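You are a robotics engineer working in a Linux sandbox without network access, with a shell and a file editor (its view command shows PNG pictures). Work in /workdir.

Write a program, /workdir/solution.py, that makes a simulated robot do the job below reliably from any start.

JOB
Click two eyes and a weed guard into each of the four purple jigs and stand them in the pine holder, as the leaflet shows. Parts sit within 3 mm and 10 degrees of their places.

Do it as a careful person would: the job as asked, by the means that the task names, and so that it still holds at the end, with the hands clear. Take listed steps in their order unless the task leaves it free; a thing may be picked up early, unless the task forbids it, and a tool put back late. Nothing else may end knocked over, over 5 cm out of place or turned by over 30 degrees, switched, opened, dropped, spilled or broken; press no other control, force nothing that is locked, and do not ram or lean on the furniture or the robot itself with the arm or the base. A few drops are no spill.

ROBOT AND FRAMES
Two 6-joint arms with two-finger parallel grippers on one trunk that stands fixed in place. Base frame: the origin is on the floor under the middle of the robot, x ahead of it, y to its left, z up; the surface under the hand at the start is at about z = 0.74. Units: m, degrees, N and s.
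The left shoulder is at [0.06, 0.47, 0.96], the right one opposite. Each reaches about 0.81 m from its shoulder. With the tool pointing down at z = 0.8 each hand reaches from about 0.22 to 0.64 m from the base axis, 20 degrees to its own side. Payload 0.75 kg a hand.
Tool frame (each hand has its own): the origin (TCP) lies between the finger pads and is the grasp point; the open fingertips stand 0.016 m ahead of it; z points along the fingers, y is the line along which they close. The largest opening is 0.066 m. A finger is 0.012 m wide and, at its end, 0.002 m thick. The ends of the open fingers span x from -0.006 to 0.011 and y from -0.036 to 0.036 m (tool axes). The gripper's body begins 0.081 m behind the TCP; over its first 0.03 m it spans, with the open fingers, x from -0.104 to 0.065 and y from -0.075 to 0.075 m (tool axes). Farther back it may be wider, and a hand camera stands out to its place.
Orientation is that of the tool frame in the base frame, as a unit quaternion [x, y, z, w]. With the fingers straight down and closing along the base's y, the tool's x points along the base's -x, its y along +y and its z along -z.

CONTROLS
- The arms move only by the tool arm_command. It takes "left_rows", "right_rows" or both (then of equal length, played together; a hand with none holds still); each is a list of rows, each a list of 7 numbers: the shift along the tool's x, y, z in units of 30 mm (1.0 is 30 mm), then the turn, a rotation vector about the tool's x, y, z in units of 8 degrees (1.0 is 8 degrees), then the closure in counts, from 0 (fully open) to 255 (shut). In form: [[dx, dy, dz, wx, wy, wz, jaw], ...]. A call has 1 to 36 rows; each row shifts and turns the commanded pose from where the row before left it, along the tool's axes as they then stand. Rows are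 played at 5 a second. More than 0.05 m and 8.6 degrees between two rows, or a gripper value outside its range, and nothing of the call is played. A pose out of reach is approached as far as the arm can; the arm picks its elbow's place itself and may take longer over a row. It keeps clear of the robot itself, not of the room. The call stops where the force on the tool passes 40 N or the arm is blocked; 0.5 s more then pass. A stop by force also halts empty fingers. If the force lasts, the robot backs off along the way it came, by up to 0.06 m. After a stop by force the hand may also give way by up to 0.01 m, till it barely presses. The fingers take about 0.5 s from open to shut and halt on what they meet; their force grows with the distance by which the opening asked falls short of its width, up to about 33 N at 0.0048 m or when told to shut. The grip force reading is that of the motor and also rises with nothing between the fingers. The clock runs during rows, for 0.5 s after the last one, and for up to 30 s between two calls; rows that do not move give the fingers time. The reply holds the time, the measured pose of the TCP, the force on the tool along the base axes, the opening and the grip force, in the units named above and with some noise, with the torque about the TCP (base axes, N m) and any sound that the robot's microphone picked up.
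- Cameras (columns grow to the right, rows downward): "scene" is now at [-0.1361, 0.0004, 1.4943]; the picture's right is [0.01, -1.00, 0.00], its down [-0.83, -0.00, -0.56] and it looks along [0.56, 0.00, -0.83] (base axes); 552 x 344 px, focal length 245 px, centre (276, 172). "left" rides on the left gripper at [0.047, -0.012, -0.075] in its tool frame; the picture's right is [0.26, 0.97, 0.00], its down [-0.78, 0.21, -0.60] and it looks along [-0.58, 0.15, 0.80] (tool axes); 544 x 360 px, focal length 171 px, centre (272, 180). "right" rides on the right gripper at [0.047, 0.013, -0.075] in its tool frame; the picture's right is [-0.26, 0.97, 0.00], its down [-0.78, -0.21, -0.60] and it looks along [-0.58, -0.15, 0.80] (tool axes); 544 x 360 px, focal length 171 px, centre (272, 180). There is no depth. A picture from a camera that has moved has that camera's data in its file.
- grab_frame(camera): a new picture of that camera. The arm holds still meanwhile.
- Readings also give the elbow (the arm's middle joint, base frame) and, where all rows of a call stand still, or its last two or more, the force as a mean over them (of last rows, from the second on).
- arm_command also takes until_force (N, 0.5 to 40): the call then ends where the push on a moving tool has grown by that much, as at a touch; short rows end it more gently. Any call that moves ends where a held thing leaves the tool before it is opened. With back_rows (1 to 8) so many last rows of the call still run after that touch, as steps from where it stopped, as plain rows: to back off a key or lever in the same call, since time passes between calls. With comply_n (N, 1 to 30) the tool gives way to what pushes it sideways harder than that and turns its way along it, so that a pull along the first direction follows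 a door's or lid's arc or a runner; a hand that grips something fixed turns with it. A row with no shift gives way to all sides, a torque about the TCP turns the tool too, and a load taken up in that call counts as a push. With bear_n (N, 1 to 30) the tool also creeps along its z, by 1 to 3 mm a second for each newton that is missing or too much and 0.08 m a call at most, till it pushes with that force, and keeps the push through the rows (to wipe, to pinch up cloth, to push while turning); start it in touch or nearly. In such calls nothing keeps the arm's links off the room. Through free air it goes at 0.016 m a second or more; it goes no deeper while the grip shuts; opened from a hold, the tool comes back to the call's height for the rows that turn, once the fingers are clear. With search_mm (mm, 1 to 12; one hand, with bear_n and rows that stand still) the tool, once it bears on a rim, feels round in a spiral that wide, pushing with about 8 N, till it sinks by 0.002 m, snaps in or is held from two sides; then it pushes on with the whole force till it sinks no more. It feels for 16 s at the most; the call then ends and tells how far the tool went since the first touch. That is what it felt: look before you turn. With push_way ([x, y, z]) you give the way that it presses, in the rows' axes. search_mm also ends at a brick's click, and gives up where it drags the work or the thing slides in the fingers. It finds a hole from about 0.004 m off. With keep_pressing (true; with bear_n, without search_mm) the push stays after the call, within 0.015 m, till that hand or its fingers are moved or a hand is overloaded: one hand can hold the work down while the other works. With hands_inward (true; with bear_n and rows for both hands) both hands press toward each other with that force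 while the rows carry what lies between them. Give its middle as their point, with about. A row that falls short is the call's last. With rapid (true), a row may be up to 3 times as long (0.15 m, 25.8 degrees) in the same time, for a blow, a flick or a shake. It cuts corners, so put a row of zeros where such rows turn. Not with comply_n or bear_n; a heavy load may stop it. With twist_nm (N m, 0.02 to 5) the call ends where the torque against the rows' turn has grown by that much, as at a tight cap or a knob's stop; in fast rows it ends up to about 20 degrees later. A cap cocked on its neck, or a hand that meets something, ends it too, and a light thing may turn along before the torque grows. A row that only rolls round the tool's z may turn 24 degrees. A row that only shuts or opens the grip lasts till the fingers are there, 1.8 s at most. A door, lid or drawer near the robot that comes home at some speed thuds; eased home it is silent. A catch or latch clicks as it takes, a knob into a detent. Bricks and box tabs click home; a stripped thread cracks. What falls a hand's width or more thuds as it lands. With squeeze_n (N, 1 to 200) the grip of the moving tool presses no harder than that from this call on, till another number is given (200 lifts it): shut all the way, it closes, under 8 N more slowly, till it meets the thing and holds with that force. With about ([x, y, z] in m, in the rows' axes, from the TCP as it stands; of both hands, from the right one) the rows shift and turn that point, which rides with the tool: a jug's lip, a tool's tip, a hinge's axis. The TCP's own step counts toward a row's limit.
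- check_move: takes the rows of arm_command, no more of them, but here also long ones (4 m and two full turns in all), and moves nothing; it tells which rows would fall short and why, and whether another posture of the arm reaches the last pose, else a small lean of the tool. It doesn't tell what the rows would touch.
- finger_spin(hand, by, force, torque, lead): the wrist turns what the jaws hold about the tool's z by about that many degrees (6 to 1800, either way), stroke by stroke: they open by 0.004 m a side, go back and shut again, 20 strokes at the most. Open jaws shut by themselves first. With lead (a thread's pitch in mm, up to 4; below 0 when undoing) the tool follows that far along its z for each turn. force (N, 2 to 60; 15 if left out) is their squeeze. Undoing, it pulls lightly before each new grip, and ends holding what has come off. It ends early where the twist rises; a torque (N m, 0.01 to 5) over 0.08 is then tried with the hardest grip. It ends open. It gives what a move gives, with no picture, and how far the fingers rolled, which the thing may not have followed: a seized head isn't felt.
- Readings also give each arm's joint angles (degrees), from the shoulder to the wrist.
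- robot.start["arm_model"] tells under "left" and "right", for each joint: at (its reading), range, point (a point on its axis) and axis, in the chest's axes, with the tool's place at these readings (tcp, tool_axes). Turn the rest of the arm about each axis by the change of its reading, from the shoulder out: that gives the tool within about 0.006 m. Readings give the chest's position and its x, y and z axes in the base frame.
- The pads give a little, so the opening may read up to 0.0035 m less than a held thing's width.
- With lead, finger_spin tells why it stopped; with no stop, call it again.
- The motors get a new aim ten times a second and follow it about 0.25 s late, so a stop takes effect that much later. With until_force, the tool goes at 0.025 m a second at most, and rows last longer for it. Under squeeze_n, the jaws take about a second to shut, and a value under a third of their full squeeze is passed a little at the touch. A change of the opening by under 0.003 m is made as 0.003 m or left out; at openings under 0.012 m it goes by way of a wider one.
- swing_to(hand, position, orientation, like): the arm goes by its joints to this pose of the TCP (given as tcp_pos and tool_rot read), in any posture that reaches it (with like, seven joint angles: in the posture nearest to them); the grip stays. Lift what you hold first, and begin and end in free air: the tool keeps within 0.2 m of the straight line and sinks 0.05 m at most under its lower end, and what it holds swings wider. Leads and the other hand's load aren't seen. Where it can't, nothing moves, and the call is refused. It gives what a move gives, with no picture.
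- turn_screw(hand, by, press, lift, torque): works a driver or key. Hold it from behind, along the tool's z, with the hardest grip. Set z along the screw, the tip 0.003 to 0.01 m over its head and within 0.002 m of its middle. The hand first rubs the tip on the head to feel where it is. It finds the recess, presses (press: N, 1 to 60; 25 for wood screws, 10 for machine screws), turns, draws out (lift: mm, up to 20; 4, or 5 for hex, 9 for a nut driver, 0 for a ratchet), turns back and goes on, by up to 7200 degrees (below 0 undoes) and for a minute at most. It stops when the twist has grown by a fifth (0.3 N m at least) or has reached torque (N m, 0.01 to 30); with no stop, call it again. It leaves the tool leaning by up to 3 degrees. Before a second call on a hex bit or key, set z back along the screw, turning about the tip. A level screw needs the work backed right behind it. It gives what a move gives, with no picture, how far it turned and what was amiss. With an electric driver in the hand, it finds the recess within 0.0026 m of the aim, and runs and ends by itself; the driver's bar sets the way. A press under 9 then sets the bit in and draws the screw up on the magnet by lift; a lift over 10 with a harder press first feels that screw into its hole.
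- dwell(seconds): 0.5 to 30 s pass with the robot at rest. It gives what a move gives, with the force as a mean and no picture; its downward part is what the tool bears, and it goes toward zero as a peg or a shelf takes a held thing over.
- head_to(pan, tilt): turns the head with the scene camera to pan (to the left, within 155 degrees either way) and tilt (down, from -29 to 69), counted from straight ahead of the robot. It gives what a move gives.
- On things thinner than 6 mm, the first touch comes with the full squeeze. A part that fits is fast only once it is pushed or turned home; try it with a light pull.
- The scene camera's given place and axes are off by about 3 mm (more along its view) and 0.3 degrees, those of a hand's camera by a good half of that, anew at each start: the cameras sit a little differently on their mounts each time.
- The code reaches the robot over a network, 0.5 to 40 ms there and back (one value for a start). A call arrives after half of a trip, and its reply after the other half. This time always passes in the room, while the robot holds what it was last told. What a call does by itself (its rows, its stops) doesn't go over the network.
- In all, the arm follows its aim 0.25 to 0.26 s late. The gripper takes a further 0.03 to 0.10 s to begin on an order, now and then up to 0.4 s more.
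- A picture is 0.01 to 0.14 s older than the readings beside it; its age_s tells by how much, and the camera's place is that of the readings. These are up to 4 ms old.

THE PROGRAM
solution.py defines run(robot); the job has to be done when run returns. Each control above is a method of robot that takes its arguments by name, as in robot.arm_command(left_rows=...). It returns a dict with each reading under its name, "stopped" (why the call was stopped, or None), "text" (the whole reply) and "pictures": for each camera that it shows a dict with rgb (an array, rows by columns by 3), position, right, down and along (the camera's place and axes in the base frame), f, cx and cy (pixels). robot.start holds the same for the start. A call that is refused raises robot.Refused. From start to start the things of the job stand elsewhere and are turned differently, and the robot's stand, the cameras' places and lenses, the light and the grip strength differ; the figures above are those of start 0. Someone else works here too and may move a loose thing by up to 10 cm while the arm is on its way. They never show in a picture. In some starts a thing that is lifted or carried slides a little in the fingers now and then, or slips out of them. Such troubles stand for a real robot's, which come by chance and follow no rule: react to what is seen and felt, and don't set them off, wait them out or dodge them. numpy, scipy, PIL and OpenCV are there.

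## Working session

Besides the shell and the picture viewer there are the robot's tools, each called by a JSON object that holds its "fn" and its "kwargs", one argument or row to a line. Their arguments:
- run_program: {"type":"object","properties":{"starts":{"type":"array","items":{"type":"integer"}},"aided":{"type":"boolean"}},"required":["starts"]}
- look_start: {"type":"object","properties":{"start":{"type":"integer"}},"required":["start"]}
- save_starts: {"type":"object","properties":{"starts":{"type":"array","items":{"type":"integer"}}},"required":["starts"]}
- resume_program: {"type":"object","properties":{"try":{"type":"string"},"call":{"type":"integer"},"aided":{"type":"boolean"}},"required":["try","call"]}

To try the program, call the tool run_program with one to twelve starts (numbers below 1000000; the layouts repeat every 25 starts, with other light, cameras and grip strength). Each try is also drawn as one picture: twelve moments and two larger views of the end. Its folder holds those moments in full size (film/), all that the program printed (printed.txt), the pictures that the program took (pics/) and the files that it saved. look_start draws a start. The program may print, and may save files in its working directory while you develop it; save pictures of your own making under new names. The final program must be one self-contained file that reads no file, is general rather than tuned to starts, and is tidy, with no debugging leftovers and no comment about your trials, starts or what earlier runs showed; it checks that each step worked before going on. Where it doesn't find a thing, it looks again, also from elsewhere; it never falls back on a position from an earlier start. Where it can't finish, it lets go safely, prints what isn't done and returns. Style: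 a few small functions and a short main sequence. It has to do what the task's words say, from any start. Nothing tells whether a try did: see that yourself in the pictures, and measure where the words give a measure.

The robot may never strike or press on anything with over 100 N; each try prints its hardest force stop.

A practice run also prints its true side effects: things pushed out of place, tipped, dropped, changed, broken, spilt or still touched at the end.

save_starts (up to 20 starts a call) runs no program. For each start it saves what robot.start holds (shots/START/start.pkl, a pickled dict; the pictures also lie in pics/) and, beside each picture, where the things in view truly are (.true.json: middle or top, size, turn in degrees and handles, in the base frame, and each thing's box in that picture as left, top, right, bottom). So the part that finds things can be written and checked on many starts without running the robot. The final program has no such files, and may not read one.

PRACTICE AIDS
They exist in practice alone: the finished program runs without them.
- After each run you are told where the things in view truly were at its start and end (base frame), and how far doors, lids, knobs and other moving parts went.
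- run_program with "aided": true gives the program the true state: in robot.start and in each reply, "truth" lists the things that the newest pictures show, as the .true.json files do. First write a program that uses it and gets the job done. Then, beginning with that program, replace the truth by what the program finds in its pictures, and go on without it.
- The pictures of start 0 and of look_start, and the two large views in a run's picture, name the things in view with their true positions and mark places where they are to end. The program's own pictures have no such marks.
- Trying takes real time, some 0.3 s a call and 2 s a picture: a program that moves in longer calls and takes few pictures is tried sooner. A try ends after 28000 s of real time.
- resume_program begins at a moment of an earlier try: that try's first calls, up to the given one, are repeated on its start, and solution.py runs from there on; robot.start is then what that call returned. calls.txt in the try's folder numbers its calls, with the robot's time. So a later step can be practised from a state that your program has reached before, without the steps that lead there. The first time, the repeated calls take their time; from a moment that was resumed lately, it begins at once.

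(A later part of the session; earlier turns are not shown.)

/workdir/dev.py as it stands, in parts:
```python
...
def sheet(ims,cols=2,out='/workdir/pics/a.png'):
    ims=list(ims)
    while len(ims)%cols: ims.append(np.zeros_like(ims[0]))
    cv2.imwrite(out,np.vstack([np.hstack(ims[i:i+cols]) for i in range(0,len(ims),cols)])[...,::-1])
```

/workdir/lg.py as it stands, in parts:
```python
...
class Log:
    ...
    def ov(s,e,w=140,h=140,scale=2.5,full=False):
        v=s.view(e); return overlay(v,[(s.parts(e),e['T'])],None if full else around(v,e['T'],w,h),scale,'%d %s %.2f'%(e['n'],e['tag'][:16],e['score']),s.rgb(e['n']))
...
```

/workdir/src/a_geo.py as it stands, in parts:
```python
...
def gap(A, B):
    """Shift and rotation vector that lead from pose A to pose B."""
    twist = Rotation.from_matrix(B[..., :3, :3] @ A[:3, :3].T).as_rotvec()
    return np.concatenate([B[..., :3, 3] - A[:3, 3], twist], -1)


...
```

{"fn": "run_program", "kwargs": {
  "starts": [25,26,28,29,31,32,35,38,46,47],
  "aided": true
}}

```text
start 25: the program ran to its end; ended at 1961 s after 1580 calls; force stops 0; side effects: none; picture: runs/027_start25/film.png
truly, at the start (base frame, m): pine jig holder middle [0.471, -0.002, 0.756], turned -11.0 degrees; musky jig middle [0.408, 0.306, 0.764], turned -68.0 degrees; musky jig middle [0.45, 0.317, 0.764], turned -73.0 degrees; musky jig middle [0.495, 0.339, 0.764], turned -66.0 degrees; musky jig middle [0.537, 0.349, 0.764], turned -71.0 degrees; stem eye middle [0.425, -0.233, 0.763], turned -78.0 degrees; stem eye middle [0.479, -0.221, 0.763], turned -78.0 degrees; long weed guard middle [0.546, -0.201, 0.785], turned -78.0 degrees; stem eye middle [0.434, -0.272, 0.763], turned -78.0 degrees; stem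 eye middle [0.488, -0.26, 0.763], turned -78.0 degrees; long weed guard middle [0.556, -0.244, 0.785], turned -78.0 degrees; stem eye middle [0.442, -0.311, 0.763], turned -78.0 degrees; stem eye middle [0.496, -0.3, 0.763], turned -78.0 degrees; stem eye middle [0.505, -0.339, 0.763], turned -78.0 degrees; long weed guard middle [0.574, -0.33, 0.785], turned -78.0 degrees; eye and guard board middle [0.502, -0.278, 0.752], turned -78.0 degrees
truly, at the end (base frame, m): pine jig holder middle [0.471, -0.002, 0.756], turned -11.0 degrees; musky jig middle [0.507, -0.003, 0.779], turned 78.0 degrees; musky jig middle [0.575, -0.017, 0.779], turned 79.0 degrees; musky jig middle [0.37, 0.024, 0.779], turned 79.0 degrees; musky jig middle [0.438, 0.011, 0.779], turned 79.0 degrees; stem eye middle [0.559, -0.049, 0.771], turned 79.0 degrees; stem eye middle [0.491, -0.035, 0.771], turned 78.0 degrees; stem eye middle [0.509, -0.038, 0.771], turned 78.0 degrees; long weed guard middle [0.506, -0.008, 0.795], turned 37.0 degrees; stem eye middle [0.423, -0.021, 0.771], turned 79.0 degrees; stem eye middle [0.441, -0.024, 0.771], turned 79.0 degrees; long weed guard middle [0.438, 0.007, 0.795], turned 36.0 degrees; stem eye middle [0.355, -0.008, 0.771], turned 79.0 degrees; stem eye middle [0.373, -0.011, 0.771], turned 79.0 degrees; long weed guard middle [0.37, 0.02, 0.795], turned -18.0 degrees; jig board middle [0.464, 0.328, 0.747], turned -70.0 degrees
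EXC in stand:right 795 Trouble('the jig did not stand right')
Trying again: the jig did not stand right
EXC in stand:left 1556 Trouble('the jig did not stand right')
Trying again: the jig did not stand right
4 jigs stand in the holder
calls 1580

start 26: the program ran to its end; ended at 14051 s after 11576 calls; force stops 0; side effects: wj guard1 is still touched; picture: runs/027_start26/film.png
truly, at the start (base frame, m): pine jig holder middle [0.487, 0.022, 0.756], turned -119.0 degrees; musky jig middle [0.39, 0.328, 0.764], turned -91.0 degrees; musky jig middle [0.433, 0.321, 0.764], turned -96.0 degrees; musky jig middle [0.483, 0.324, 0.764], turned -89.0 degrees; musky jig middle [0.526, 0.317, 0.764], turned -94.0 degrees; stem eye middle [0.376, -0.213, 0.763], turned -91.0 degrees; stem eye middle [0.431, -0.214, 0.763], turned -91.0 degrees; long weed guard middle [0.501, -0.209, 0.785], turned -91.0 degrees; stem eye middle [0.376, -0.253, 0.763], turned -91.0 degrees; stem eye middle [0.431, -0.254, 0.763], turned -91.0 degrees; long weed guard middle [0.501, -0.253, 0.785], turned -91.0 degrees; stem eye middle [0.376, -0.293, 0.763], turned -91.0 degrees; stem eye middle [0.431, -0.294, 0.763], turned -91.0 degrees; long weed guard middle [0.5, -0.297, 0.785], turned -91.0 degrees; stem eye middle [0.375, -0.333, 0.763], turned -91.0 degrees; stem eye middle [0.43, -0.334, 0.763], turned -91.0 degrees
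truly, at the end (base frame, m): pine jig holder middle [0.487, 0.022, 0.756], turned -119.0 degrees; musky jig middle [0.39, 0.328, 0.764], turned -91.0 degrees; musky jig middle [0.435, -0.481, 1.019], turned -14.0 degrees; musky jig middle [0.483, 0.324, 0.764], turned -89.0 degrees; musky jig middle [0.526, 0.317, 0.764], turned -94.0 degrees; stem eye middle [0.405, -0.469, 1.003], turned 64.0 degrees; stem eye middle [0.4, -0.484, 1.011], turned -60.0 degrees; long weed guard middle [0.43, -0.474, 1.033], turned -53.0 degrees; stem eye middle [0.431, -0.254, 0.763], turned -91.0 degrees; long weed guard middle [0.501, -0.253, 0.785], turned -91.0 degrees; stem eye middle [0.431, -0.294, 0.763], turned -91.0 degrees; long weed guard middle [0.501, -0.297, 0.785], turned -91.0 degrees; stem eye middle [0.43, -0.334, 0.763], turned -91.0 degrees; long weed guard middle [0.5, -0.341, 0.785], turned -91.0 degrees; jig board middle [0.451, 0.326, 0.747], turned -93.0 degrees; eye and guard board middle [0.441, -0.274, 0.752], turned -91.0 degrees
EXC in take_over:left 708 Trouble('the grip on the jig failed')
Trying again: the grip on the jig failed
EXC in take_over:left 1878 Trouble('the grip on the jig failed')
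Trying again: the grip on the jig failed
EXC in take_over:left 3011 Trouble('the grip on the jig failed')
Trying again: the grip on the jig failed
EXC in take_over:left 4324 Trouble('a thing is not where it was expected')
Trying again: a thing is not where it was expected
EXC in take_over:left 5400 Trouble('the grip on the jig failed')
Trying again: the grip on the jig failed
EXC in take_over:left 6267 Trouble('the grip on the jig failed')
Trying again: the grip on the jig failed
EXC in take_over:left 6815 Trouble('the grip on the jig failed')
Trying again: the grip on the jig failed
EXC in take_over:right 9281 Trouble('a thing is not where it was expected')
Trying again: a thing is not where it was expected
EXC in take_over:right 9753 Trouble('the hand does not get to its mark')
Trying again: the hand does not get to its mark
EXC in take_over:left 10219 Trouble('the grip on the jig failed')
Trying again: the grip on the jig failed
EXC in take_over:left 10861 Trouble('the grip on the jig failed')
Trying again: the grip on the jig failed
EXC in take_over:left 11574 Trouble('the grip on the jig failed')
Trying again: the grip on the jig failed
0 jigs stand in the holder
calls 11576

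start 28: the program ran to its end; ended at 1589 s after 1170 calls; force stops 0; side effects: none; picture: runs/027_start28/film.png
truly, at the start (base frame, m): pine jig holder middle [0.477, 0.034, 0.756], turned 42.0 degrees; musky jig middle [0.412, 0.337, 0.764], turned -80.0 degrees; musky jig middle [0.455, 0.338, 0.764], turned -85.0 degrees; musky jig middle [0.504, 0.35, 0.764], turned -78.0 degrees; musky jig middle [0.548, 0.351, 0.764], turned -83.0 degrees; stem eye middle [0.423, -0.181, 0.763], turned -111.0 degrees; stem eye middle [0.475, -0.201, 0.763], turned -111.0 degrees; long weed guard middle [0.542, -0.221, 0.785], turned -111.0 degrees; stem eye middle [0.409, -0.218, 0.763], turned -111.0 degrees; stem eye middle [0.46, -0.238, 0.763], turned -111.0 degrees; long weed guard middle [0.526, -0.262, 0.785], turned -111.0 degrees; stem eye middle [0.394, -0.255, 0.763], turned -111.0 degrees; stem eye middle [0.445, -0.275, 0.763], turned -111.0 degrees; long weed guard middle [0.51, -0.303, 0.785], turned -111.0 degrees; stem eye middle [0.379, -0.292, 0.763], turned -111.0 degrees; stem eye middle [0.431, -0.313, 0.763], turned -111.0 degrees
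truly, at the end (base frame, m): pine jig holder middle [0.477, 0.034, 0.756], turned 42.0 degrees; musky jig middle [0.549, 0.11, 0.779], turned 132.0 degrees; musky jig middle [0.445, 0.015, 0.779], turned 133.0 degrees; musky jig middle [0.498, 0.063, 0.779], turned 133.0 degrees; musky jig middle [0.396, -0.032, 0.779], turned 131.0 degrees; stem eye middle [0.566, 0.079, 0.771], turned 132.0 degrees; long weed guard middle [0.552, 0.107, 0.795], turned 68.0 degrees; stem eye middle [0.462, -0.016, 0.771], turned 133.0 degrees; stem eye middle [0.475, -0.004, 0.771], turned 133.0 degrees; long weed guard middle [0.448, 0.012, 0.795], turned 83.0 degrees; stem eye middle [0.514, 0.031, 0.771], turned 133.0 degrees; long weed guard middle [0.501, 0.059, 0.795], turned 84.0 degrees; stem eye middle [0.411, -0.064, 0.771], turned 131.0 degrees; long weed guard middle [0.399, -0.035, 0.795], turned 91.0 degrees; jig board middle [0.472, 0.346, 0.747], turned -82.0 degrees; eye and guard board middle [0.459, -0.264, 0.752], turned -112.0 degrees
EXC in stand:left 273 Trouble('the jig did not stand right')
Trying again: the jig did not stand right
EXC in stand:left 314 Trouble('the jig did not stand right')
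Trying again: the jig did not stand right
4 jigs stand in the holder
calls 1170

start 29: the program ran to its end; ended at 1823 s after 1347 calls; force stops 0; side effects: none; picture: runs/027_start29/film.png
truly, at the start (base frame, m): pine jig holder middle [0.457, 0.102, 0.756], turned 51.0 degrees; musky jig middle [0.422, 0.431, 0.764], turned -102.0 degrees; musky jig middle [0.463, 0.416, 0.764], turned -107.0 degrees; musky jig middle [0.513, 0.409, 0.764], turned -100.0 degrees; musky jig middle [0.554, 0.394, 0.764], turned -105.0 degrees; stem eye middle [0.407, -0.109, 0.763], turned -95.0 degrees; stem eye middle [0.462, -0.114, 0.763], turned -95.0 degrees; long weed guard middle [0.532, -0.115, 0.785], turned -95.0 degrees; stem eye middle [0.403, -0.149, 0.763], turned -95.0 degrees; stem eye middle [0.458, -0.154, 0.763], turned -95.0 degrees; long weed guard middle [0.528, -0.159, 0.785], turned -95.0 degrees; stem eye middle [0.399, -0.189, 0.763], turned -95.0 degrees; stem eye middle [0.454, -0.194, 0.763], turned -95.0 degrees; long weed guard middle [0.523, -0.203, 0.785], turned -95.0 degrees; stem eye middle [0.395, -0.228, 0.763], turned -95.0 degrees; stem eye middle [0.45, -0.234, 0.763], turned -95.0 degrees
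truly, at the end (base frame, m): pine jig holder middle [0.457, 0.102, 0.756], turned 51.0 degrees; musky jig middle [0.386, 0.024, 0.779], turned 142.0 degrees; musky jig middle [0.518, 0.188, 0.779], turned 141.0 degrees; musky jig middle [0.429, 0.08, 0.779], turned 142.0 degrees; musky jig middle [0.474, 0.134, 0.779], turned 142.0 degrees; stem eye middle [0.418, 0.01, 0.771], turned 142.0 degrees; long weed guard middle [0.389, 0.021, 0.795], turned 79.0 degrees; stem eye middle [0.539, 0.159, 0.771], turned 141.0 degrees; long weed guard middle [0.521, 0.185, 0.795], turned 77.0 degrees; stem eye middle [0.45, 0.051, 0.771], turned 142.0 degrees; stem eye middle [0.462, 0.066, 0.771], turned 142.0 degrees; long weed guard middle [0.433, 0.077, 0.795], turned 78.0 degrees; stem eye middle [0.496, 0.106, 0.771], turned 142.0 degrees; stem eye middle [0.507, 0.12, 0.771], turned 142.0 degrees; long weed guard middle [0.478, 0.131, 0.795], turned 94.0 degrees; jig board middle [0.481, 0.417, 0.747], turned -104.0 degrees
4 jigs stand in the holder
calls 1347

start 31: the program did not end by itself; ended at 26175 s after 19253 calls; force stops 0; side effects: wj guard3 is still touched; picture: runs/027_start31/film.png
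truly, at the start (base frame, m): pine jig holder middle [0.611, 0.048, 0.756], turned 77.0 degrees; musky jig middle [0.473, 0.377, 0.764], turned -112.0 degrees; musky jig middle [0.51, 0.355, 0.764], turned -117.0 degrees; musky jig middle [0.558, 0.339, 0.764], turned -110.0 degrees; musky jig middle [0.595, 0.317, 0.764], turned -115.0 degrees; stem eye middle [0.466, -0.233, 0.763], turned -84.0 degrees; long weed guard middle [0.59, -0.215, 0.785], turned -84.0 degrees; stem eye middle [0.471, -0.273, 0.763], turned -84.0 degrees; stem eye middle [0.525, -0.268, 0.763], turned -84.0 degrees; long weed guard middle [0.595, -0.258, 0.785], turned -84.0 degrees; stem eye middle [0.475, -0.313, 0.763], turned -84.0 degrees; stem eye middle [0.529, -0.307, 0.763], turned -84.0 degrees; long weed guard middle [0.599, -0.302, 0.785], turned -84.0 degrees; stem eye middle [0.479, -0.353, 0.763], turned -84.0 degrees; stem eye middle [0.534, -0.347, 0.763], turned -84.0 degrees; eye and guard board middle [0.537, -0.286, 0.752], turned -84.0 degrees
truly, at the end (base frame, m): pine jig holder middle [0.611, 0.048, 0.756], turned 77.0 degrees; musky jig middle [0.627, 0.152, 0.779], turned 168.0 degrees; musky jig middle [0.595, 0.014, 0.779], turned 168.0 degrees; musky jig middle [0.525, -0.025, 0.97], turned 106.0 degrees; musky jig middle [0.595, 0.317, 0.764], turned -115.0 degrees; stem eye middle [0.659, 0.136, 0.771], turned 168.0 degrees; long weed guard middle [0.6, 0.013, 0.795], turned 100.0 degrees; stem eye middle [0.538, -0.05, 0.947], turned 86.0 degrees; stem eye middle [0.52, -0.05, 0.944], turned -101.0 degrees; long weed guard middle [0.527, -0.015, 0.958], turned -170.0 degrees; jig leaflet middle [0.829, -0.01, 0.873], turned -88.0 degrees; eye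 and guard board middle [0.533, -0.289, 0.752], turned -85.0 degrees; jig board middle [0.528, 0.353, 0.747], turned -114.0 degrees
EXC in fit:right,right eye 940 Trouble('the right eye does not click in')
Trying again: the right eye does not click in
EXC in take_over:right 4447 Trouble('the hand does not get to its mark')
Trying again: the hand does not get to its mark
EXC in take_over:right 6223 Trouble('the hand does not get to its mark')
Trying again: the hand does not get to its mark
EXC in take_over:right 8122 Trouble('the hand does not get to its mark')
Trying again: the hand does not get to its mark
EXC in take_over:right 11817 Trouble('the hand does not get to its mark')
Trying again: the hand does not get to its mark
EXC in take_over:right 13847 Trouble('the hand does not get to its mark')
Trying again: the hand does not get to its mark
EXC in take_over:right 13881 Trouble('the hand does not get to its mark')
Trying again: the hand does not get to its mark
EXC in take_over:right 15175 Trouble('the hand does not get to its mark')
Trying again: the hand does not get to its mark
EXC in take_over:right 17039 Trouble('the hand does not get to its mark')
Trying again: the hand does not get to its mark

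start 32: the program ran to its end; ended at 590 s after 333 calls; force stops 0; side effects: wj guard1 is still touched; picture: runs/027_start32/film.png
truly, at the start (base frame, m): pine jig holder middle [0.525, -0.017, 0.756], turned -167.0 degrees; musky jig middle [0.43, 0.292, 0.764], turned -99.0 degrees; musky jig middle [0.472, 0.28, 0.764], turned -104.0 degrees; musky jig middle [0.521, 0.275, 0.764], turned -97.0 degrees; musky jig middle [0.563, 0.262, 0.764], turned -102.0 degrees; stem eye middle [0.442, -0.216, 0.763], turned -83.0 degrees; stem eye middle [0.497, -0.209, 0.763], turned -83.0 degrees; stem eye middle [0.447, -0.255, 0.763], turned -83.0 degrees; stem eye middle [0.502, -0.249, 0.763], turned -83.0 degrees; long weed guard middle [0.571, -0.238, 0.785], turned -83.0 degrees; stem eye middle [0.452, -0.295, 0.763], turned -83.0 degrees; stem eye middle [0.507, -0.288, 0.763], turned -83.0 degrees; long weed guard middle [0.576, -0.282, 0.785], turned -83.0 degrees; stem eye middle [0.457, -0.335, 0.763], turned -83.0 degrees; stem eye middle [0.511, -0.328, 0.763], turned -83.0 degrees; long weed guard middle [0.582, -0.326, 0.785], turned -83.0 degrees
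truly, at the end (base frame, m): pine jig holder middle [0.525, -0.017, 0.756], turned -167.0 degrees; musky jig middle [0.425, 0.458, 1.024], turned -28.0 degrees; musky jig middle [0.472, 0.28, 0.764], turned -104.0 degrees; musky jig middle [0.521, 0.275, 0.764], turned -97.0 degrees; musky jig middle [0.563, 0.262, 0.764], turned -102.0 degrees; stem eye middle [0.389, 0.463, 1.027], turned -97.0 degrees; long weed guard middle [0.426, 0.47, 1.035], turned -94.0 degrees; stem eye middle [0.448, -0.255, 0.763], turned -83.0 degrees; stem eye middle [0.503, -0.248, 0.763], turned -83.0 degrees; long weed guard middle [0.572, -0.238, 0.785], turned -83.0 degrees; stem eye middle [0.453, -0.294, 0.763], turned -83.0 degrees; stem eye middle [0.507, -0.288, 0.763], turned -83.0 degrees; long weed guard middle [0.577, -0.282, 0.785], turned -83.0 degrees; stem eye middle [0.457, -0.334, 0.763], turned -83.0 degrees; stem eye middle [0.512, -0.328, 0.763], turned -83.0 degrees; long weed guard middle [0.582, -0.326, 0.785], turned -83.0 degrees
EXC in stand:left 276 Trouble('the left arm cannot reach that far')
Trying again: the left arm cannot reach that far
EXC in stand:left 282 Trouble('the left arm cannot reach that far')
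Trying again: the left arm cannot reach that far
EXC in stand:left 287 Trouble('the left arm cannot reach that far')
Trying again: the left arm cannot reach that far
EXC in stand:left 292 Trouble('the left arm cannot reach that far')
Trying again: the left arm cannot reach that far
EXC in stand:left 297 Trouble('the left arm cannot reach that far')
Trying again: the left arm cannot reach that far
EXC in stand:left 302 Trouble('the left arm cannot reach that far')
Trying again: the left arm cannot reach that far
EXC in stand:left 307 Trouble('the left arm cannot reach that far')
Trying again: the left arm cannot reach that far
EXC in stand:left 312 Trouble('the left arm cannot reach that far')
Trying again: the left arm cannot reach that far
EXC in stand:left 317 Trouble('the left arm cannot reach that far')
Trying again: the left arm cannot reach that far
EXC in stand:left 322 Trouble('the left arm cannot reach that far')
Trying again: the left arm cannot reach that far
EXC in stand:left 327 Trouble('the left arm cannot reach that far')
Trying again: the left arm cannot reach that far
EXC in stand:left 332 Trouble('the left arm cannot reach that far')
Trying again: the left arm cannot reach that far
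0 jigs stand in the holder
calls 333

start 35: the program ran to its end; ended at 1953 s after 1499 calls; force stops 0; side effects: none; picture: runs/027_start35/film.png
truly, at the start (base frame, m): pine jig holder middle [0.526, 0.011, 0.756], turned 126.0 degrees; musky jig middle [0.51, 0.395, 0.764], turned -88.0 degrees; musky jig middle [0.553, 0.391, 0.764], turned -93.0 degrees; musky jig middle [0.603, 0.396, 0.764], turned -86.0 degrees; musky jig middle [0.646, 0.392, 0.764], turned -91.0 degrees; stem eye middle [0.435, -0.203, 0.763], turned -92.0 degrees; stem eye middle [0.49, -0.206, 0.763], turned -92.0 degrees; long weed guard middle [0.56, -0.202, 0.785], turned -92.0 degrees; stem eye middle [0.433, -0.243, 0.763], turned -92.0 degrees; stem eye middle [0.488, -0.246, 0.763], turned -92.0 degrees; stem eye middle [0.432, -0.283, 0.763], turned -92.0 degrees; stem eye middle [0.487, -0.286, 0.763], turned -92.0 degrees; stem eye middle [0.43, -0.323, 0.763], turned -92.0 degrees; stem eye middle [0.485, -0.325, 0.763], turned -92.0 degrees; eye and guard board middle [0.498, -0.266, 0.752], turned -92.0 degrees
truly, at the end (base frame, m): pine jig holder middle [0.526, 0.011, 0.756], turned 126.0 degrees; musky jig middle [0.542, -0.023, 0.779], turned -144.0 degrees; musky jig middle [0.582, -0.078, 0.779], turned -146.0 degrees; musky jig middle [0.499, 0.036, 0.779], turned -144.0 degrees; musky jig middle [0.459, 0.092, 0.779], turned -144.0 degrees; stem eye middle [0.575, -0.01, 0.771], turned -144.0 degrees; stem eye middle [0.564, 0.005, 0.771], turned -144.0 degrees; long weed guard middle [0.545, -0.02, 0.795], turned 152.0 degrees; stem eye middle [0.615, -0.067, 0.771], turned -146.0 degrees; stem eye middle [0.605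, -0.052, 0.771], turned -146.0 degrees; long weed guard middle [0.586, -0.076, 0.795], turned 173.0 degrees; stem eye middle [0.521, 0.064, 0.771], turned -144.0 degrees; long weed guard middle [0.503, 0.039, 0.795], turned -179.0 degrees; stem eye middle [0.492, 0.105, 0.771], turned -144.0 degrees; stem eye middle [0.481, 0.119, 0.771], turned -144.0 degrees; long weed guard middle [0.463, 0.095, 0.795], turned -179.0 degrees
4 jigs stand in the holder
calls 1499

start 38: the program ran to its end; ended at 1676 s after 1286 calls; force stops 0; side effects: none; picture: runs/027_start38/film.png
truly, at the start (base frame, m): pine jig holder middle [0.52, 0.021, 0.756], turned 150.0 degrees; musky jig middle [0.476, 0.337, 0.764], turned -79.0 degrees; musky jig middle [0.519, 0.338, 0.764], turned -84.0 degrees; musky jig middle [0.568, 0.351, 0.764], turned -77.0 degrees; musky jig middle [0.611, 0.352, 0.764], turned -82.0 degrees; stem eye middle [0.421, -0.202, 0.763], turned -83.0 degrees; stem eye middle [0.475, -0.196, 0.763], turned -83.0 degrees; long weed guard middle [0.544, -0.182, 0.785], turned -83.0 degrees; stem eye middle [0.426, -0.242, 0.763], turned -83.0 degrees; stem eye middle [0.48, -0.236, 0.763], turned -83.0 degrees; long weed guard middle [0.549, -0.225, 0.785], turned -83.0 degrees; stem eye middle [0.43, -0.282, 0.763], turned -83.0 degrees; stem eye middle [0.485, -0.275, 0.763], turned -83.0 degrees; stem eye middle [0.489, -0.315, 0.763], turned -83.0 degrees; eye and guard board middle [0.492, -0.254, 0.752], turned -83.0 degrees; jig board middle [0.536, 0.347, 0.747], turned -81.0 degrees
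truly, at the end (base frame, m): pine jig holder middle [0.52, 0.021, 0.756], turned 150.0 degrees; musky jig middle [0.547, 0.0, 0.779], turned -120.0 degrees; musky jig middle [0.608, -0.036, 0.779], turned -120.0 degrees; musky jig middle [0.426, 0.068, 0.779], turned -120.0 degrees; musky jig middle [0.487, 0.033, 0.779], turned -119.0 degrees; stem eye middle [0.617, -0.002, 0.771], turned -120.0 degrees; long weed guard middle [0.61, -0.032, 0.795], turned 173.0 degrees; stem eye middle [0.556, 0.034, 0.771], turned -120.0 degrees; long weed guard middle [0.549, 0.004, 0.795], turned -170.0 degrees; stem eye middle [0.496, 0.067, 0.771], turned -119.0 degrees; long weed guard middle [0.49, 0.037, 0.795], turned -161.0 degrees; stem eye middle [0.451, 0.093, 0.771], turned -120.0 degrees; stem eye middle [0.435, 0.103, 0.771], turned -120.0 degrees; long weed guard middle [0.428, 0.072, 0.795], turned -138.0 degrees; jig board middle [0.536, 0.347, 0.747], turned -81.0 degrees; eye and guard board middle [0.493, -0.255, 0.752], turned -83.0 degrees
EXC in take_over:right 1170 Trouble('the hand does not get to its mark')
Trying again: the hand does not get to its mark
EXC in stand:left 1257 Trouble('the jig did not stand right')
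Trying again: the jig did not stand right
4 jigs stand in the holder
calls 1286

start 46: the program ran to its end; ended at 1622 s after 1159 calls; force stops 0; side effects: none; picture: runs/027_start46/film.png
truly, at the start (base frame, m): pine jig holder middle [0.534, 0.051, 0.756], turned -23.0 degrees; musky jig middle [0.488, 0.387, 0.764], turned -107.0 degrees; musky jig middle [0.527, 0.369, 0.764], turned -112.0 degrees; musky jig middle [0.576, 0.358, 0.764], turned -105.0 degrees; musky jig middle [0.615, 0.339, 0.764], turned -110.0 degrees; stem eye middle [0.536, -0.142, 0.763], turned -95.0 degrees; long weed guard middle [0.607, -0.142, 0.785], turned -95.0 degrees; stem eye middle [0.478, -0.178, 0.763], turned -95.0 degrees; stem eye middle [0.533, -0.182, 0.763], turned -95.0 degrees; long weed guard middle [0.603, -0.186, 0.785], turned -95.0 degrees; stem eye middle [0.475, -0.218, 0.763], turned -95.0 degrees; long weed guard middle [0.6, -0.229, 0.785], turned -95.0 degrees; stem eye middle [0.472, -0.257, 0.763], turned -95.0 degrees; long weed guard middle [0.596, -0.273, 0.785], turned -95.0 degrees; eye and guard board middle [0.542, -0.203, 0.752], turned -95.0 degrees
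truly, at the end (base frame, m): pine jig holder middle [0.534, 0.051, 0.756], turned -23.0 degrees; musky jig middle [0.63, 0.017, 0.782], turned 70.0 degrees; musky jig middle [0.569, 0.043, 0.779], turned 66.0 degrees; musky jig middle [0.503, 0.071, 0.779], turned 66.0 degrees; musky jig middle [0.44, 0.098, 0.779], turned 67.0 degrees; stem eye middle [0.61, -0.011, 0.772], turned 67.0 degrees; long weed guard middle [0.628, 0.012, 0.797], turned -7.0 degrees; stem eye middle [0.547, 0.016, 0.771], turned 66.0 degrees; stem eye middle [0.564, 0.008, 0.771], turned 66.0 degrees; long weed guard middle [0.567, 0.039, 0.795], turned 5.0 degrees; stem eye middle [0.481, 0.043, 0.771], turned 66.0 degrees; stem eye middle [0.497, 0.036, 0.771], turned 66.0 degrees; long weed guard middle [0.501, 0.067, 0.795], turned 4.0 degrees; stem eye middle [0.418, 0.07, 0.771], turned -113.0 degrees; stem eye middle [0.435, 0.063, 0.771], turned 67.0 degrees; long weed guard middle [0.438, 0.094, 0.795], turned 5.0 degrees
EXC in stand:left 285 Trouble('the left arm cannot reach that far')
Trying again: the left arm cannot reach that far
EXC in stand:left 299 Trouble('the left arm cannot reach that far')
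Trying again: the left arm cannot reach that far
4 jigs stand in the holder
calls 1159

start 47: the program ran to its end; ended at 800 s after 602 calls; force stops 0; side effects: none; picture: runs/027_start47/film.png
truly, at the start (base frame, m): pine jig holder middle [0.531, 0.029, 0.756], turned -18.0 degrees; musky jig middle [0.501, 0.269, 0.764], turned -77.0 degrees; musky jig middle [0.545, 0.272, 0.764], turned -82.0 degrees; musky jig middle [0.593, 0.286, 0.764], turned -75.0 degrees; musky jig middle [0.636, 0.29, 0.764], turned -80.0 degrees; stem eye middle [0.478, -0.21, 0.763], turned -78.0 degrees; long weed guard middle [0.599, -0.179, 0.785], turned -78.0 degrees; stem eye middle [0.486, -0.249, 0.763], turned -78.0 degrees; long weed guard middle [0.608, -0.222, 0.785], turned -78.0 degrees; stem eye middle [0.494, -0.288, 0.763], turned -78.0 degrees; long weed guard middle [0.617, -0.265, 0.785], turned -78.0 degrees; long weed guard middle [0.626, -0.308, 0.785], turned -78.0 degrees; eye and guard board middle [0.554, -0.255, 0.752], turned -78.0 degrees
truly, at the end (base frame, m): pine jig holder middle [0.531, 0.029, 0.756], turned -18.0 degrees; musky jig middle [0.399, 0.045, 0.778], turned 178.0 degrees; musky jig middle [0.634, 0.003, 0.779], turned 71.0 degrees; musky jig middle [0.636, 0.29, 0.764], turned -80.0 degrees; stem eye middle [0.614, -0.026, 0.771], turned 71.0 degrees; long weed guard middle [0.632, -0.001, 0.795], turned 6.0 degrees; stem eye middle [0.433, 0.034, 0.776], turned 34.0 degrees; stem eye middle [0.493, -0.289, 0.763], turned -78.0 degrees; stem eye middle [0.547, -0.278, 0.763], turned -78.0 degrees; long weed guard middle [0.616, -0.266, 0.785], turned -78.0 degrees; stem eye middle [0.501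, -0.328, 0.763], turned -78.0 degrees; stem eye middle [0.555, -0.317, 0.763], turned -78.0 degrees; long weed guard middle [0.625, -0.309, 0.785], turned -78.0 degrees; jig board middle [0.561, 0.281, 0.747], turned -79.0 degrees; eye and guard board middle [0.553, -0.256, 0.752], turned -78.0 degrees; towel tray middle [0.535, -0.707, 0.751], turned -90.0 degrees
EXC in take_over:right 602 Trouble('the left arm was stopped: stopped in row 21 (left hand): the held thing left the tool; the commanded pose is now the measured one')
Trying again: the left arm was stopped: stopped in row 21 (left hand): the held thing left the tool; the commanded pose is now the measured one
Traceback (most recent call last):
  File "solution.py", line 1175, in run
    try: _run0(robot)
         ~~~~~^^^^^^^
  File "solution.py", line 1125, in run
    recover(rig)
    ~~~~~~~^^^^^
  File "solution.py", line 1111, in recover
    raise RuntimeError("lost")
RuntimeError: lost

calls 602
```

```bash
cd /workdir; ls -l --time-style=+%H:%M runs/027*/log.pkl runs/027*/printed.txt | awk '{print $6,$7}'; df -h /workdir | tail -1; for s in 25 28 29 35 38 46 47 32; do python sm.py 027_start$s > /tmp/s$s.txt; done; grep -h "stand\|LOST" /tmp/s25.txt /tmp/s28.txt /tmp/s29.txt /tmp/s35.txt /tmp/s38.txt /tmp/s46.txt /tmp/s47.txt | cut -c1-130
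```

```text
03:28 runs/027_start25/log.pkl
03:28 runs/027_start25/printed.txt
07:23 runs/027_start26/log.pkl
07:23 runs/027_start26/printed.txt
03:19 runs/027_start28/log.pkl
03:19 runs/027_start28/printed.txt
03:26 runs/027_start29/log.pkl
03:26 runs/027_start29/printed.txt
09:35 runs/027_start31/printed.txt
02:58 runs/027_start32/log.pkl
02:58 runs/027_start32/printed.txt
03:29 runs/027_start35/log.pkl
03:29 runs/027_start35/printed.txt
03:21 runs/027_start38/log.pkl
03:21 runs/027_start38/printed.txt
03:22 runs/027_start46/log.pkl
03:22 runs/027_start46/printed.txt
03:02 runs/027_start47/log.pkl
03:02 runs/027_start47/printed.txt
/dev/vda        252G  5.7G   76G   8% /
331 stand:right al8 sc0.81 in0.72  down [-1.  -0.1  0.5] stands 0.87 1.19 1.18
747 stand:right al13 sc0.50 in0.71  down [ 0.9 -1.  -0.4] stands 0.85 2.88 1.11 width 4.60 EXC Trouble('the jig did not stand righ
797 stand:right al3 sc0.54 in0.69  down [-0.2 -0.7  0.6] stands 0.84 2.27 1.74
1158 stand:right al7 sc0.78 in0.69  down [ 1.1 -1.   0.8] stands 0.78 1.97 2.74
1505 stand:left al14 sc0.79 in0.69  down [-2.2 -1.3  0.2] stands 0.81 3.02 1.10 width 4.60 EXC Trouble('the jig did not stand righ
1559 stand:left al4 sc0.80 in0.71  down [-0.3 -1.2 -0.6] stands 0.85 1.86 0.73
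240 stand:left al8 sc0.70 in0.70  down [-2.9 -1.  -0. ] stands 0.72 3.34 0.47 width 4.60 EXC Trouble('the jig did not stand right'
276 stand:left al10 sc0.63 in0.73  down [-3.8 -0.3 -0.8] stands 0.75 2.93 1.04 width 4.60 EXC Trouble('the jig did not stand right
316 stand:left al4 sc0.75 in0.70  down [-0.3 -0.1 -0.6] stands 0.75 1.20 0.62
593 stand:left al7 sc0.67 in0.59  down [-0.5  0.9  0.4] stands 0.67 1.70 0.71
901 stand:left al7 sc0.66 in0.61  down [-0.2 -0.4  0.4] stands 0.66 0.91 2.25
1151 stand:right al4 sc0.84 in0.76  down [-0.9  0.   0.9] stands 0.84 2.01 1.77
374 stand:left al6 sc0.87 in0.55  down [-1.   0.1 -2.1] stands 0.87 0.66 2.08
675 stand:left al7 sc0.85 in0.61  down [-1.7  0.4 -2.3] stands 0.85 0.59 0.72
1010 stand:left al3 sc0.82 in0.64  down [-2.7 -0.4 -3.4] stands 0.88 1.43 1.62
1326 stand:left al4 sc0.75 in0.65  down [-1.4 -0.6 -2.2] stands 0.79 1.39 1.20
322 stand:right al4 sc0.71 in0.66  down [-0.9  1.  -0.2] stands 0.71 1.62 1.00
616 stand:right al7 sc0.74 in0.18  down [-0.9  2.6  0.2] stands 0.79 1.54 2.57
1099 stand:left al4 sc0.76 in0.75  down [ 0.5 -0.8 -1.1] stands 0.76 2.05 0.62
1476 stand:left al4 sc0.73 in0.70  down [ 0.1  0.5 -0. ] stands 0.73 1.61 1.41
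254 stand:right al4 sc0.76 in0.77  down [-1.9  0.8 -0.5] stands 0.81 2.23 0.36
583 stand:left al2 sc0.60 in0.76  down [-0.9 -0.4 -0.3] stands 0.86 1.58 0.57
875 stand:left al7 sc0.65 in0.72  down [-0.   1.2 -0.3] stands 0.79 1.75 2.42
1226 stand:left al7 sc0.59 in0.67  down [-0.5 -0.3 -0.3] stands 0.79 2.69 2.30 width 4.60 EXC Trouble('the jig did not stand right
1260 stand:left al7 sc0.59 in0.66  down [ 0.4 -0.1 -0.7] stands 0.82 1.97 1.02
280 stand:left al1 sc0.76 in0.91  EXC Trouble('the left arm cannot reach that far')
289 stand:left al3 sc0.53 in0.90  EXC Trouble('the left arm cannot reach that far')
302 stand:left al5 sc0.43 in0.84  down [ 0.1 -0.9 -0.6] stands 0.92 0.76 4.79
573 stand:left al2 sc0.78 in0.79  down [ 0.1 -0.2 -0.4] stands 0.82 0.98 1.06
856 stand:left al3 sc0.85 in0.74  down [-0.5  0.3  1.1] stands 0.85 1.29 1.87
1133 stand:left al6 sc0.87 in0.81  down [-0.1 -1.   1.3] stands 0.87 1.08 1.35
333 stand:right al6 sc0.08 in0.62  down [ 1.6 -0.7  1.7] stands 0.82 1.53 0.59
597 take_over:right al0 sc9.00 in9.00  600:['heard: thud', 'stopped in row 21 (left hand): the held thing left the tool; the comma
```

```bash
cd /workdir; python - <<'E'
from lg import *
for r,a,b in (('027_start32',268,283),('027_start46',280,325)):
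    l=Log(r); print(r)
    for e in l.log:
        if a<=e['n']<=b:
            if e['kind']=='note' and 'begin' not in e['text']: print('  ',e['n'],e['text'][:80])
            elif e['kind']=='call' and 'left_joint angles' in e['r'] and l.calls[e['n']+1]['control']=='grab_frame': print('  ',e['n'],e['r']['left_joint angles'])
            elif e['kind']=='search': d=gap(e['T0'][0],e['T']); R=e['tool'][:3,:3]; print('  find %.2f'%e['score'],R@d[:3]*1e3,np.degrees(R@d[3:]))
l=Log('027_start47'); 
for n in range(590,603):
    c=l.calls[n]; print(n,c['control'],c['tag'],c['r'].get('left_width'),c['r'].get('left_grip_force'),c['r'].get('left_tcp_pos'),c['r'].get('time'))
print([t for t in l.calls[602]['r'].get('truth',[]) if 'musky' in t['name']])
E
cat /tmp/s47.txt | cut -c1-120 | tail -22
```

```text
027_start32
   268 [32.9, 44.0, 0.0, 67.6, 78.0, 57.8, 11.6]
   269 align [ 0.2 -0.3 -0.4] [ 0.6 -0.1  0.1]
   270 width 4.60
   273 [32.9, 44.0, 0.0, 67.5, 77.6, 57.8, 12.0]
   275 [44.5, 63.0, 0.0, 39.2, -32.9, 35.4, 3.4]
  find 0.91 [13.9 12.7 -2.8] [ 6.4 -0.6  0.9]
   276 EXC Trouble('the left arm cannot reach that far')
   279 [-0.2, -4.7, 0.0, 99.7, 0.1, 74.9, -0.2]
   281 [44.4, 63.6, 0.0, 37.6, -31.9, 36.8, 2.1]
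  find 0.94 [10.5 12.3 -2.7] [ 6.5 -0.9  1.3]
   282 EXC Trouble('the left arm cannot reach that far')
027_start46
   282 [34.3, 60.7, 0.0, 44.3, 33.3, 31.5, 25.4]
  find 0.81 [-1.9 -1.2 -9. ] [4.1 1.3 0.1]
   284 [35.4, 68.2, 0.0, 31.9, 21.7, 39.7, 37.0]
   285 align [-2.3  2.8  1. ] [-0.6  0.1 -1. ]
   285 EXC Trouble('the left arm cannot reach that far')
   288 [0.0, -5.1, 0.0, 99.8, 0.2, 75.1, 0.0]
   290 [34.2, 61.6, 0.0, 40.6, 29.1, 35.4, 30.8]
  find 0.85 [-1.   0.2 -9.4] [4.7 0.8 0.3]
   292 [35.5, 67.8, 0.0, 32.7, 20.8, 39.1, 37.3]
   293 align [ 0.4 -0.6  0.3] [ 2.2  1.2 -0.7]
   295 [36.0, 66.4, 0.0, 39.3, 21.1, 31.8, 35.3]
   296 align [ 1.6  0.9 -2.3] [-0.7 -1.7  0. ]
   298 [35.6, 67.3, 0.0, 37.0, 23.0, 33.6, 34.8]
   299 align [0.  0.2 4. ] [-3.  -0.5  0.2]
   299 EXC Trouble('the left arm cannot reach that far')
   301 [-0.1, -5.2, 0.0, 100.1, 0.1, 74.9, -0.4]
   303 [34.3, 61.6, 0.0, 41.0, 29.1, 34.9, 30.9]
  find 0.82 [-1.5 -0.1 -9.2] [4.7 1.4 0.1]
   306 [35.4, 69.5, 0.0, 30.0, 20.8, 40.9, 38.0]
   307 align [-0.8 -0.3 -4.8] [ 3.6  1.9 -0.9]
   309 [36.2, 65.7, 0.0, 40.9, 21.3, 30.2, 34.7]
   310 align [-1.2 -1.1 -2.4] [ 0.6 -1.6 -0.6]
   312 [35.9, 64.1, 0.0, 44.5, 25.4, 27.7, 31.7]
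   313 align [ 1.   0.4 -0.8] [1.4 0.6 0.1]
   315 [36.2, 63.6, 0.0, 46.2, 25.9, 25.6, 29.9]
   316 align [-0.3  1.3 -3. ] [-0.7 -0.8 -0.2]
   318 [36.0, 64.0, 0.0, 44.8, 25.1, 27.3, 31.6]
   319 align [ 0.3  0.4 -0.7] [ 1.6  0.5 -0.1]
   320 [36.2, 64.3, 0.0, 46.7, 28.2, 23.5, 27.6]
   321 down [ 0.1 -0.9 -0.6]
   324 [34.9, 47.0, 0.0, 71.1, 42.3, 17.9, 12.2]
   325 stands 0.92 0.76 4.79
590 arm_command fit:right,guard 0.0224 33.1 [0.4627, -0.0135, 0.9145] 776.7
591 arm_command fit:right,guard 0.0224 33.4 [0.4633, -0.0128, 0.9141] 778.1
592 arm_command fit:right,guard 0.0224 33.0 [0.4645, -0.0115, 0.913] 779.4
593 arm_command fit:right,guard 0.0224 32.9 [0.4651, -0.0106, 0.9121] 780.7
594 arm_command fit:right,guard 0.0224 32.9 [0.4612, -0.0149, 0.9136] 782.5
595 arm_command fit:right,guard 0.0224 33.3 [0.4611, -0.015, 0.9139] 784.0
596 arm_command fit:right,guard 0.0224 33.4 [0.461, -0.0151, 0.9141] 785.7
597 arm_command fit:right,guard 0.0224 32.9 [0.4611, -0.0154, 0.9144] 787.5
598 arm_command take_over:right 0.0224 33.1 [0.461, -0.0155, 0.9146] 789.0
599 arm_command take_over:right 0.0224 33.1 [0.4609, -0.0157, 0.915] 793.4
600 arm_command take_over:right 0.0 25.8 [0.4292, 0.0295, 0.8863] 798.6
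601 swing_to take_over:right 0.0 25.7 [0.4289, 0.0298, 0.8863] 799.3
602 swing_to take_over:right 0.0 26.2 [0.429, 0.0296, 0.8865] 800.1
[{'name': 'musky jig', 'centre': [0.399, 0.045, 0.778], 'size': [0.104, 0.019, 0.038], 'yaw': 178.0, 'tilt': 8, 'foot_top_z': [0.751, 0.804]}, {'name': 'musky jig', 'centre': [0.634, 0.003, 0.779], 'size': [0.104, 0.019, 0.038], 'yaw': 71.0, 'tilt': 0, 'foot_top_z': [0.76, 0.798]}, {'name': 'musky jig', 'centre': [0.593, 0.286, 0.764], 'size': [0.104, 0.019, 0.038], 'yaw': -75.0, 'tilt': 90, 'foot_top_z': [0.755, 0.774]}, {'name': 'musky jig', 'centre': [0.636, 0.29, 0.764], 'size': [0.104, 0.019, 0.038], 'yaw': -80.0, 'tilt': 90, 'foot_top_z': [0.755, 0.774]}]
21 fetch_part:right,eye al5 sc0.94 in0.75  width 11.60
40 fit:right,left eye al6 sc0.67 in0.69 d33 l-0.2 f24* probe 0.90 [ 0.8 -0.4 -0.3]
73 take_over:right al9 sc0.72 in0.78  width 7.30
105 take_over:left al7 sc0.79 in0.75  width 22.40
135 fetch_part:right,eye al7 sc0.92 in0.75  width 11.60
161 fit:right,right eye al6 sc0.82 in0.72 d11 l2.8 f15|d21 l-3.7 f16* probe 0.90 [ 0.8 -0.2 -0.6]
195 fetch_part:right,guard al6 sc0.90 in0.81  width 4.60
219 fit:right,guard al6 sc0.63 in0.63 d12 l6.2 f8|d18 l-0.3 f9* probe 0.71 [-0.   0.7  0.5]
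252 take_over:right al9 sc0.80 in0.76  width 4.60
286 take_over:left al5 sc0.71 in0.76  width 7.30
310 take_over:right al5 sc0.71 in0.73  width 4.30
333 stand:right al6 sc0.08 in0.62  down [ 1.6 -0.7  1.7] stands 0.82 1.53 0.59
361 fetch_jig:left al4 sc0.86 in0.80  width 22.70
382 fetch_part:right,eye al3 sc0.92 in0.76  width 11.60
396 fit:right,left eye al4 sc0.84 in0.74 d33 l-2.1 f24* probe 0.84 [ 0.8 -0.8 -1.1]
425 take_over:right al5 sc0.78 in0.83  width 7.30
449 take_over:left al7 sc0.78 in0.77  width 22.40
480 fetch_part:right,eye al4 sc0.92 in0.84  width 11.60
497 fit:right,right eye al6 sc0.79 in0.73 d33 l-2.5 f23* probe 0.92 [0.8 0.3 0.7]
531 fetch_part:right,guard al8 sc0.91 in0.79  width 4.60
561 fit:right,guard al8 sc0.77 in0.64 d25 l-1.4 f11* probe 0.85 [-0.   0.5 -0.1]
597 take_over:right al0 sc9.00 in9.00  600:['heard: thud', 'stopped in row 21 (left hand): the held thing left the tool;
```

View /workdir/runs/027_start47/film.png

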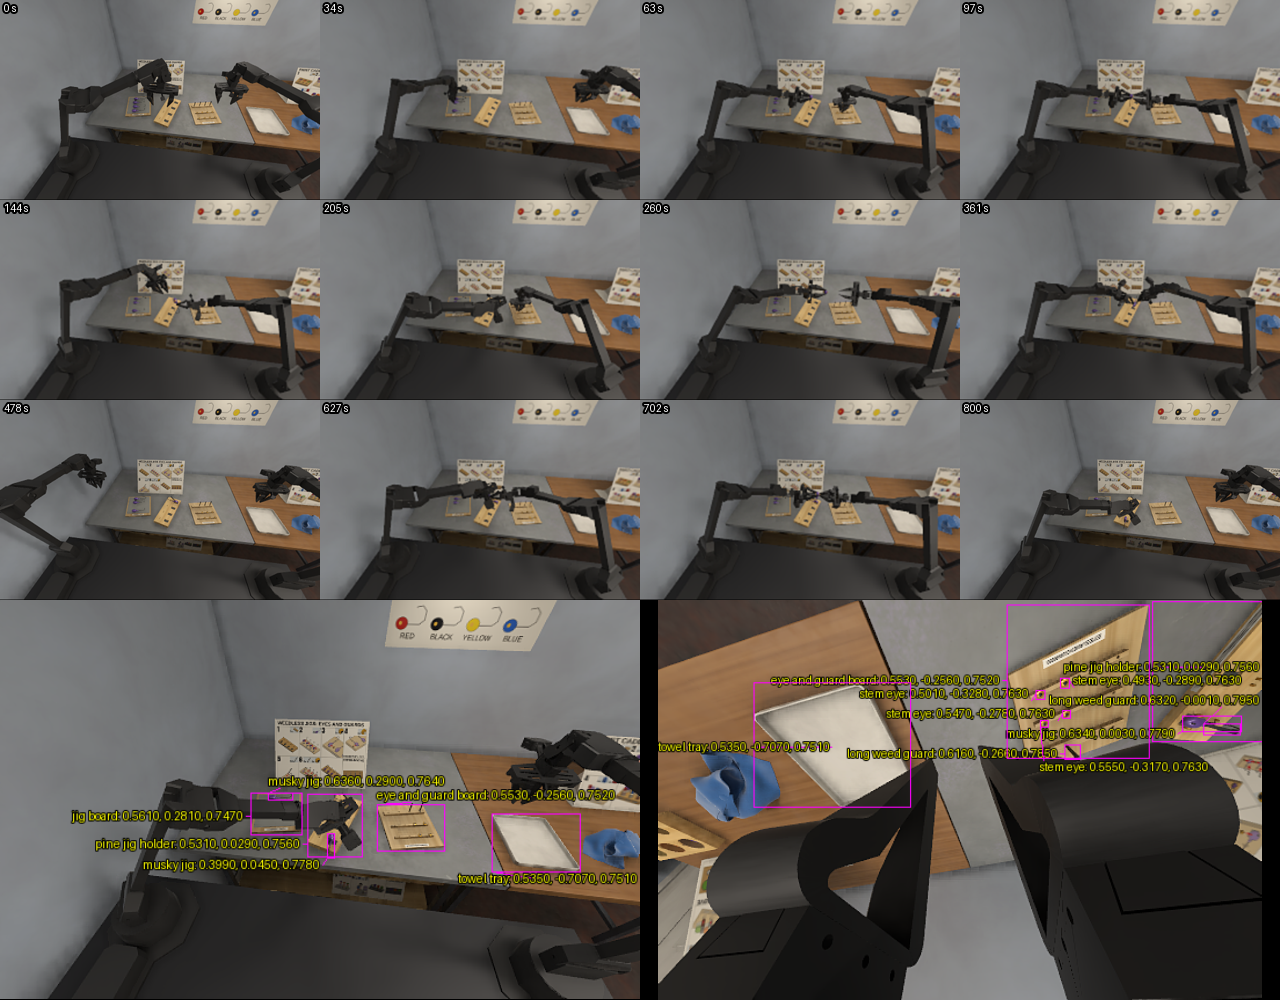

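```bash
cd /workdir; python sm.py 027_start26 > /tmp/s26.txt; grep -c take_over /tmp/s26.txt; grep EXC /tmp/s26.txt /tmp/s38.txt | cut -c1-130; sed -n 10,15p /tmp/s26.txt | cut -c1-80; python - <<'E'
import re,numpy as np,glob
np.set_printoptions(precision=2,suppress=True)
for kind in ('left eye','right eye','guard'):
  P=[];tr=[]
  for f in sorted(glob.glob('/tmp/s[0-9]*.txt')):
    Q=[]
    for ln in open(f):
        if 'fit:right,'+kind in ln:
            tr.append(ln.count('|')+1); m=re.findall(r'probe [\d.]+ \[(.*?)\]',ln)
            if m: Q.append([float(x) for x in m[-1].split()])
    if Q: P+=Q; print(f[6:8],np.mean(Q,0),end=' ')
  print('\n',kind,len(P),np.mean(P,0),np.std(P,0),'tries',np.bincount(tr))
E
```

```text
463
/tmp/s26.txt:685 take_over:left al6 sc0.48 in0.74  width 0.00 EXC Trouble('the grip on the jig failed')
/tmp/s26.txt:1859 take_over:left al4 sc0.52 in0.62  width 0.00 EXC Trouble('the grip on the jig failed')
/tmp/s26.txt:2991 take_over:left al5 sc0.47 in0.70  width 0.00 EXC Trouble('the grip on the jig failed')
/tmp/s26.txt:4307 take_over:left al3 sc0.40 in0.72  EXC Trouble('a thing is not where it was expected')
/tmp/s26.txt:5375 take_over:left al6 sc0.45 in0.69  width 0.00 EXC Trouble('the grip on the jig failed')
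/tmp/s26.txt:6249 take_over:left al4 sc0.47 in0.63  width 0.00 EXC Trouble('the grip on the jig failed')
/tmp/s26.txt:6800 take_over:left al3 sc0.50 in0.66  width 0.00 EXC Trouble('the grip on the jig failed')
/tmp/s26.txt:9275 take_over:right al0 sc0.44 in0.57  EXC Trouble('a thing is not where it was expected')
/tmp/s26.txt:9727 take_over:right al8 sc0.63 in0.66  EXC Trouble('the hand does not get to its mark')
/tmp/s26.txt:10200 take_over:left al4 sc0.43 in0.62  width 0.00 EXC Trouble('the grip on the jig failed')
/tmp/s26.txt:10832 take_over:left al7 sc0.44 in0.73  width 0.00 EXC Trouble('the grip on the jig failed')
/tmp/s26.txt:11542 take_over:left al8 sc0.45 in0.68  width 0.00 EXC Trouble('the grip on the jig failed')
/tmp/s38.txt:1141 take_over:right al8 sc0.71 in0.88  EXC Trouble('the hand does not get to its mark')
/tmp/s38.txt:1226 stand:left al7 sc0.59 in0.67  down [-0.5 -0.3 -0.3] stands 0.79 2.69 2.30 width 4.60 EXC Trouble('the jig did no
209 fit:right,guard al6 sc0.68 in0.76 d37 l-0.3 f16* probe 0.70 [ 0.6  0.1 -0.4]
244 take_over:right al3 sc0.81 in0.80  width 4.40
261 take_over:left al7 sc0.58 in0.68  width 7.30
288 take_over:right al7 sc0.66 in0.64  width 4.60
317 take_over:left al3 sc0.59 in0.65  width 7.30
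335 take_over:right al6 sc0.68 in0.68  width 4.40
25 [ 0.72 -0.4  -0.38] 26 [ 0.5 -0.5 -1.7] 28 [ 0.73 -0.42 -0.7 ] 29 [ 0.4  -0.62 -0.02] 32 [ 1.  -0.3 -0.6] 35 [ 0.7  -0.38 -1.25] 38 [ 0.9  -0.32 -0.25] 46 [ 0.4   0.1  -0.22] 47 [ 0.8 -0.6 -0.7] 
 left eye 28 [ 0.66 -0.36 -0.54] [0.27 0.31 0.78] tries [ 0 24  2  2]
25 [ 0.95  0.1  -0.95] 26 [ 1.  -0.4 -3.3] 28 [ 0.7   0.1  -0.05] 29 [ 0.48 -0.32  1.3 ] 32 [ 1.3  0.1 -1.1] 35 [0.45 0.4  0.22] 38 [ 1.12 -0.22 -1.28] 46 [ 0.78  0.28 -0.55] 47 [0.8  0.05 0.05] 
 right eye 28 [ 0.78  0.04 -0.34] [0.38 0.4  1.57] tries [ 0 23  2  0  1  1  0  0  1]
25 [-0.52  0.28  0.8 ] 26 [ 0.6  0.1 -0.4] 28 [ 0.08  0.42 -0.07] 29 [ 0.    0.28 -0.05] 32 [-0.3  0.5  0.7] 35 [ 1.13  0.17 -0.17] 38 [0.18 0.62 0.43] 46 [ 0.25  0.65 -0.03] 47 [0.  0.6 0.2] 
 guard 27 [0.13 0.42 0.17] [0.65 0.27 0.65] tries [ 0 15  9  1  1  1  0  0  1]
```

```bash
cd /workdir; python - <<'E'
from lg import *
l=Log('027_start46')
E=[e for e in l.looks if e['n'] in (319,325)][:5]
ims=[l.ov(e,240,170,1.7) for e in E if not(e['n']==325 and e['fn']=='update')][:3]
l=Log('027_start26')
for n in (708,1878,3011):
    E=[e for e in l.looks if n-45<e['n']<n and e['hand']=='left' and e['fn'] in('find','update') and e['tag']=='take_over:left']
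    ims+=[l.ov(e,240,170,1.7) for e in (E[0],E[2],E[-1])]
sheet(ims,3)
E
```

```text
(no output)
```

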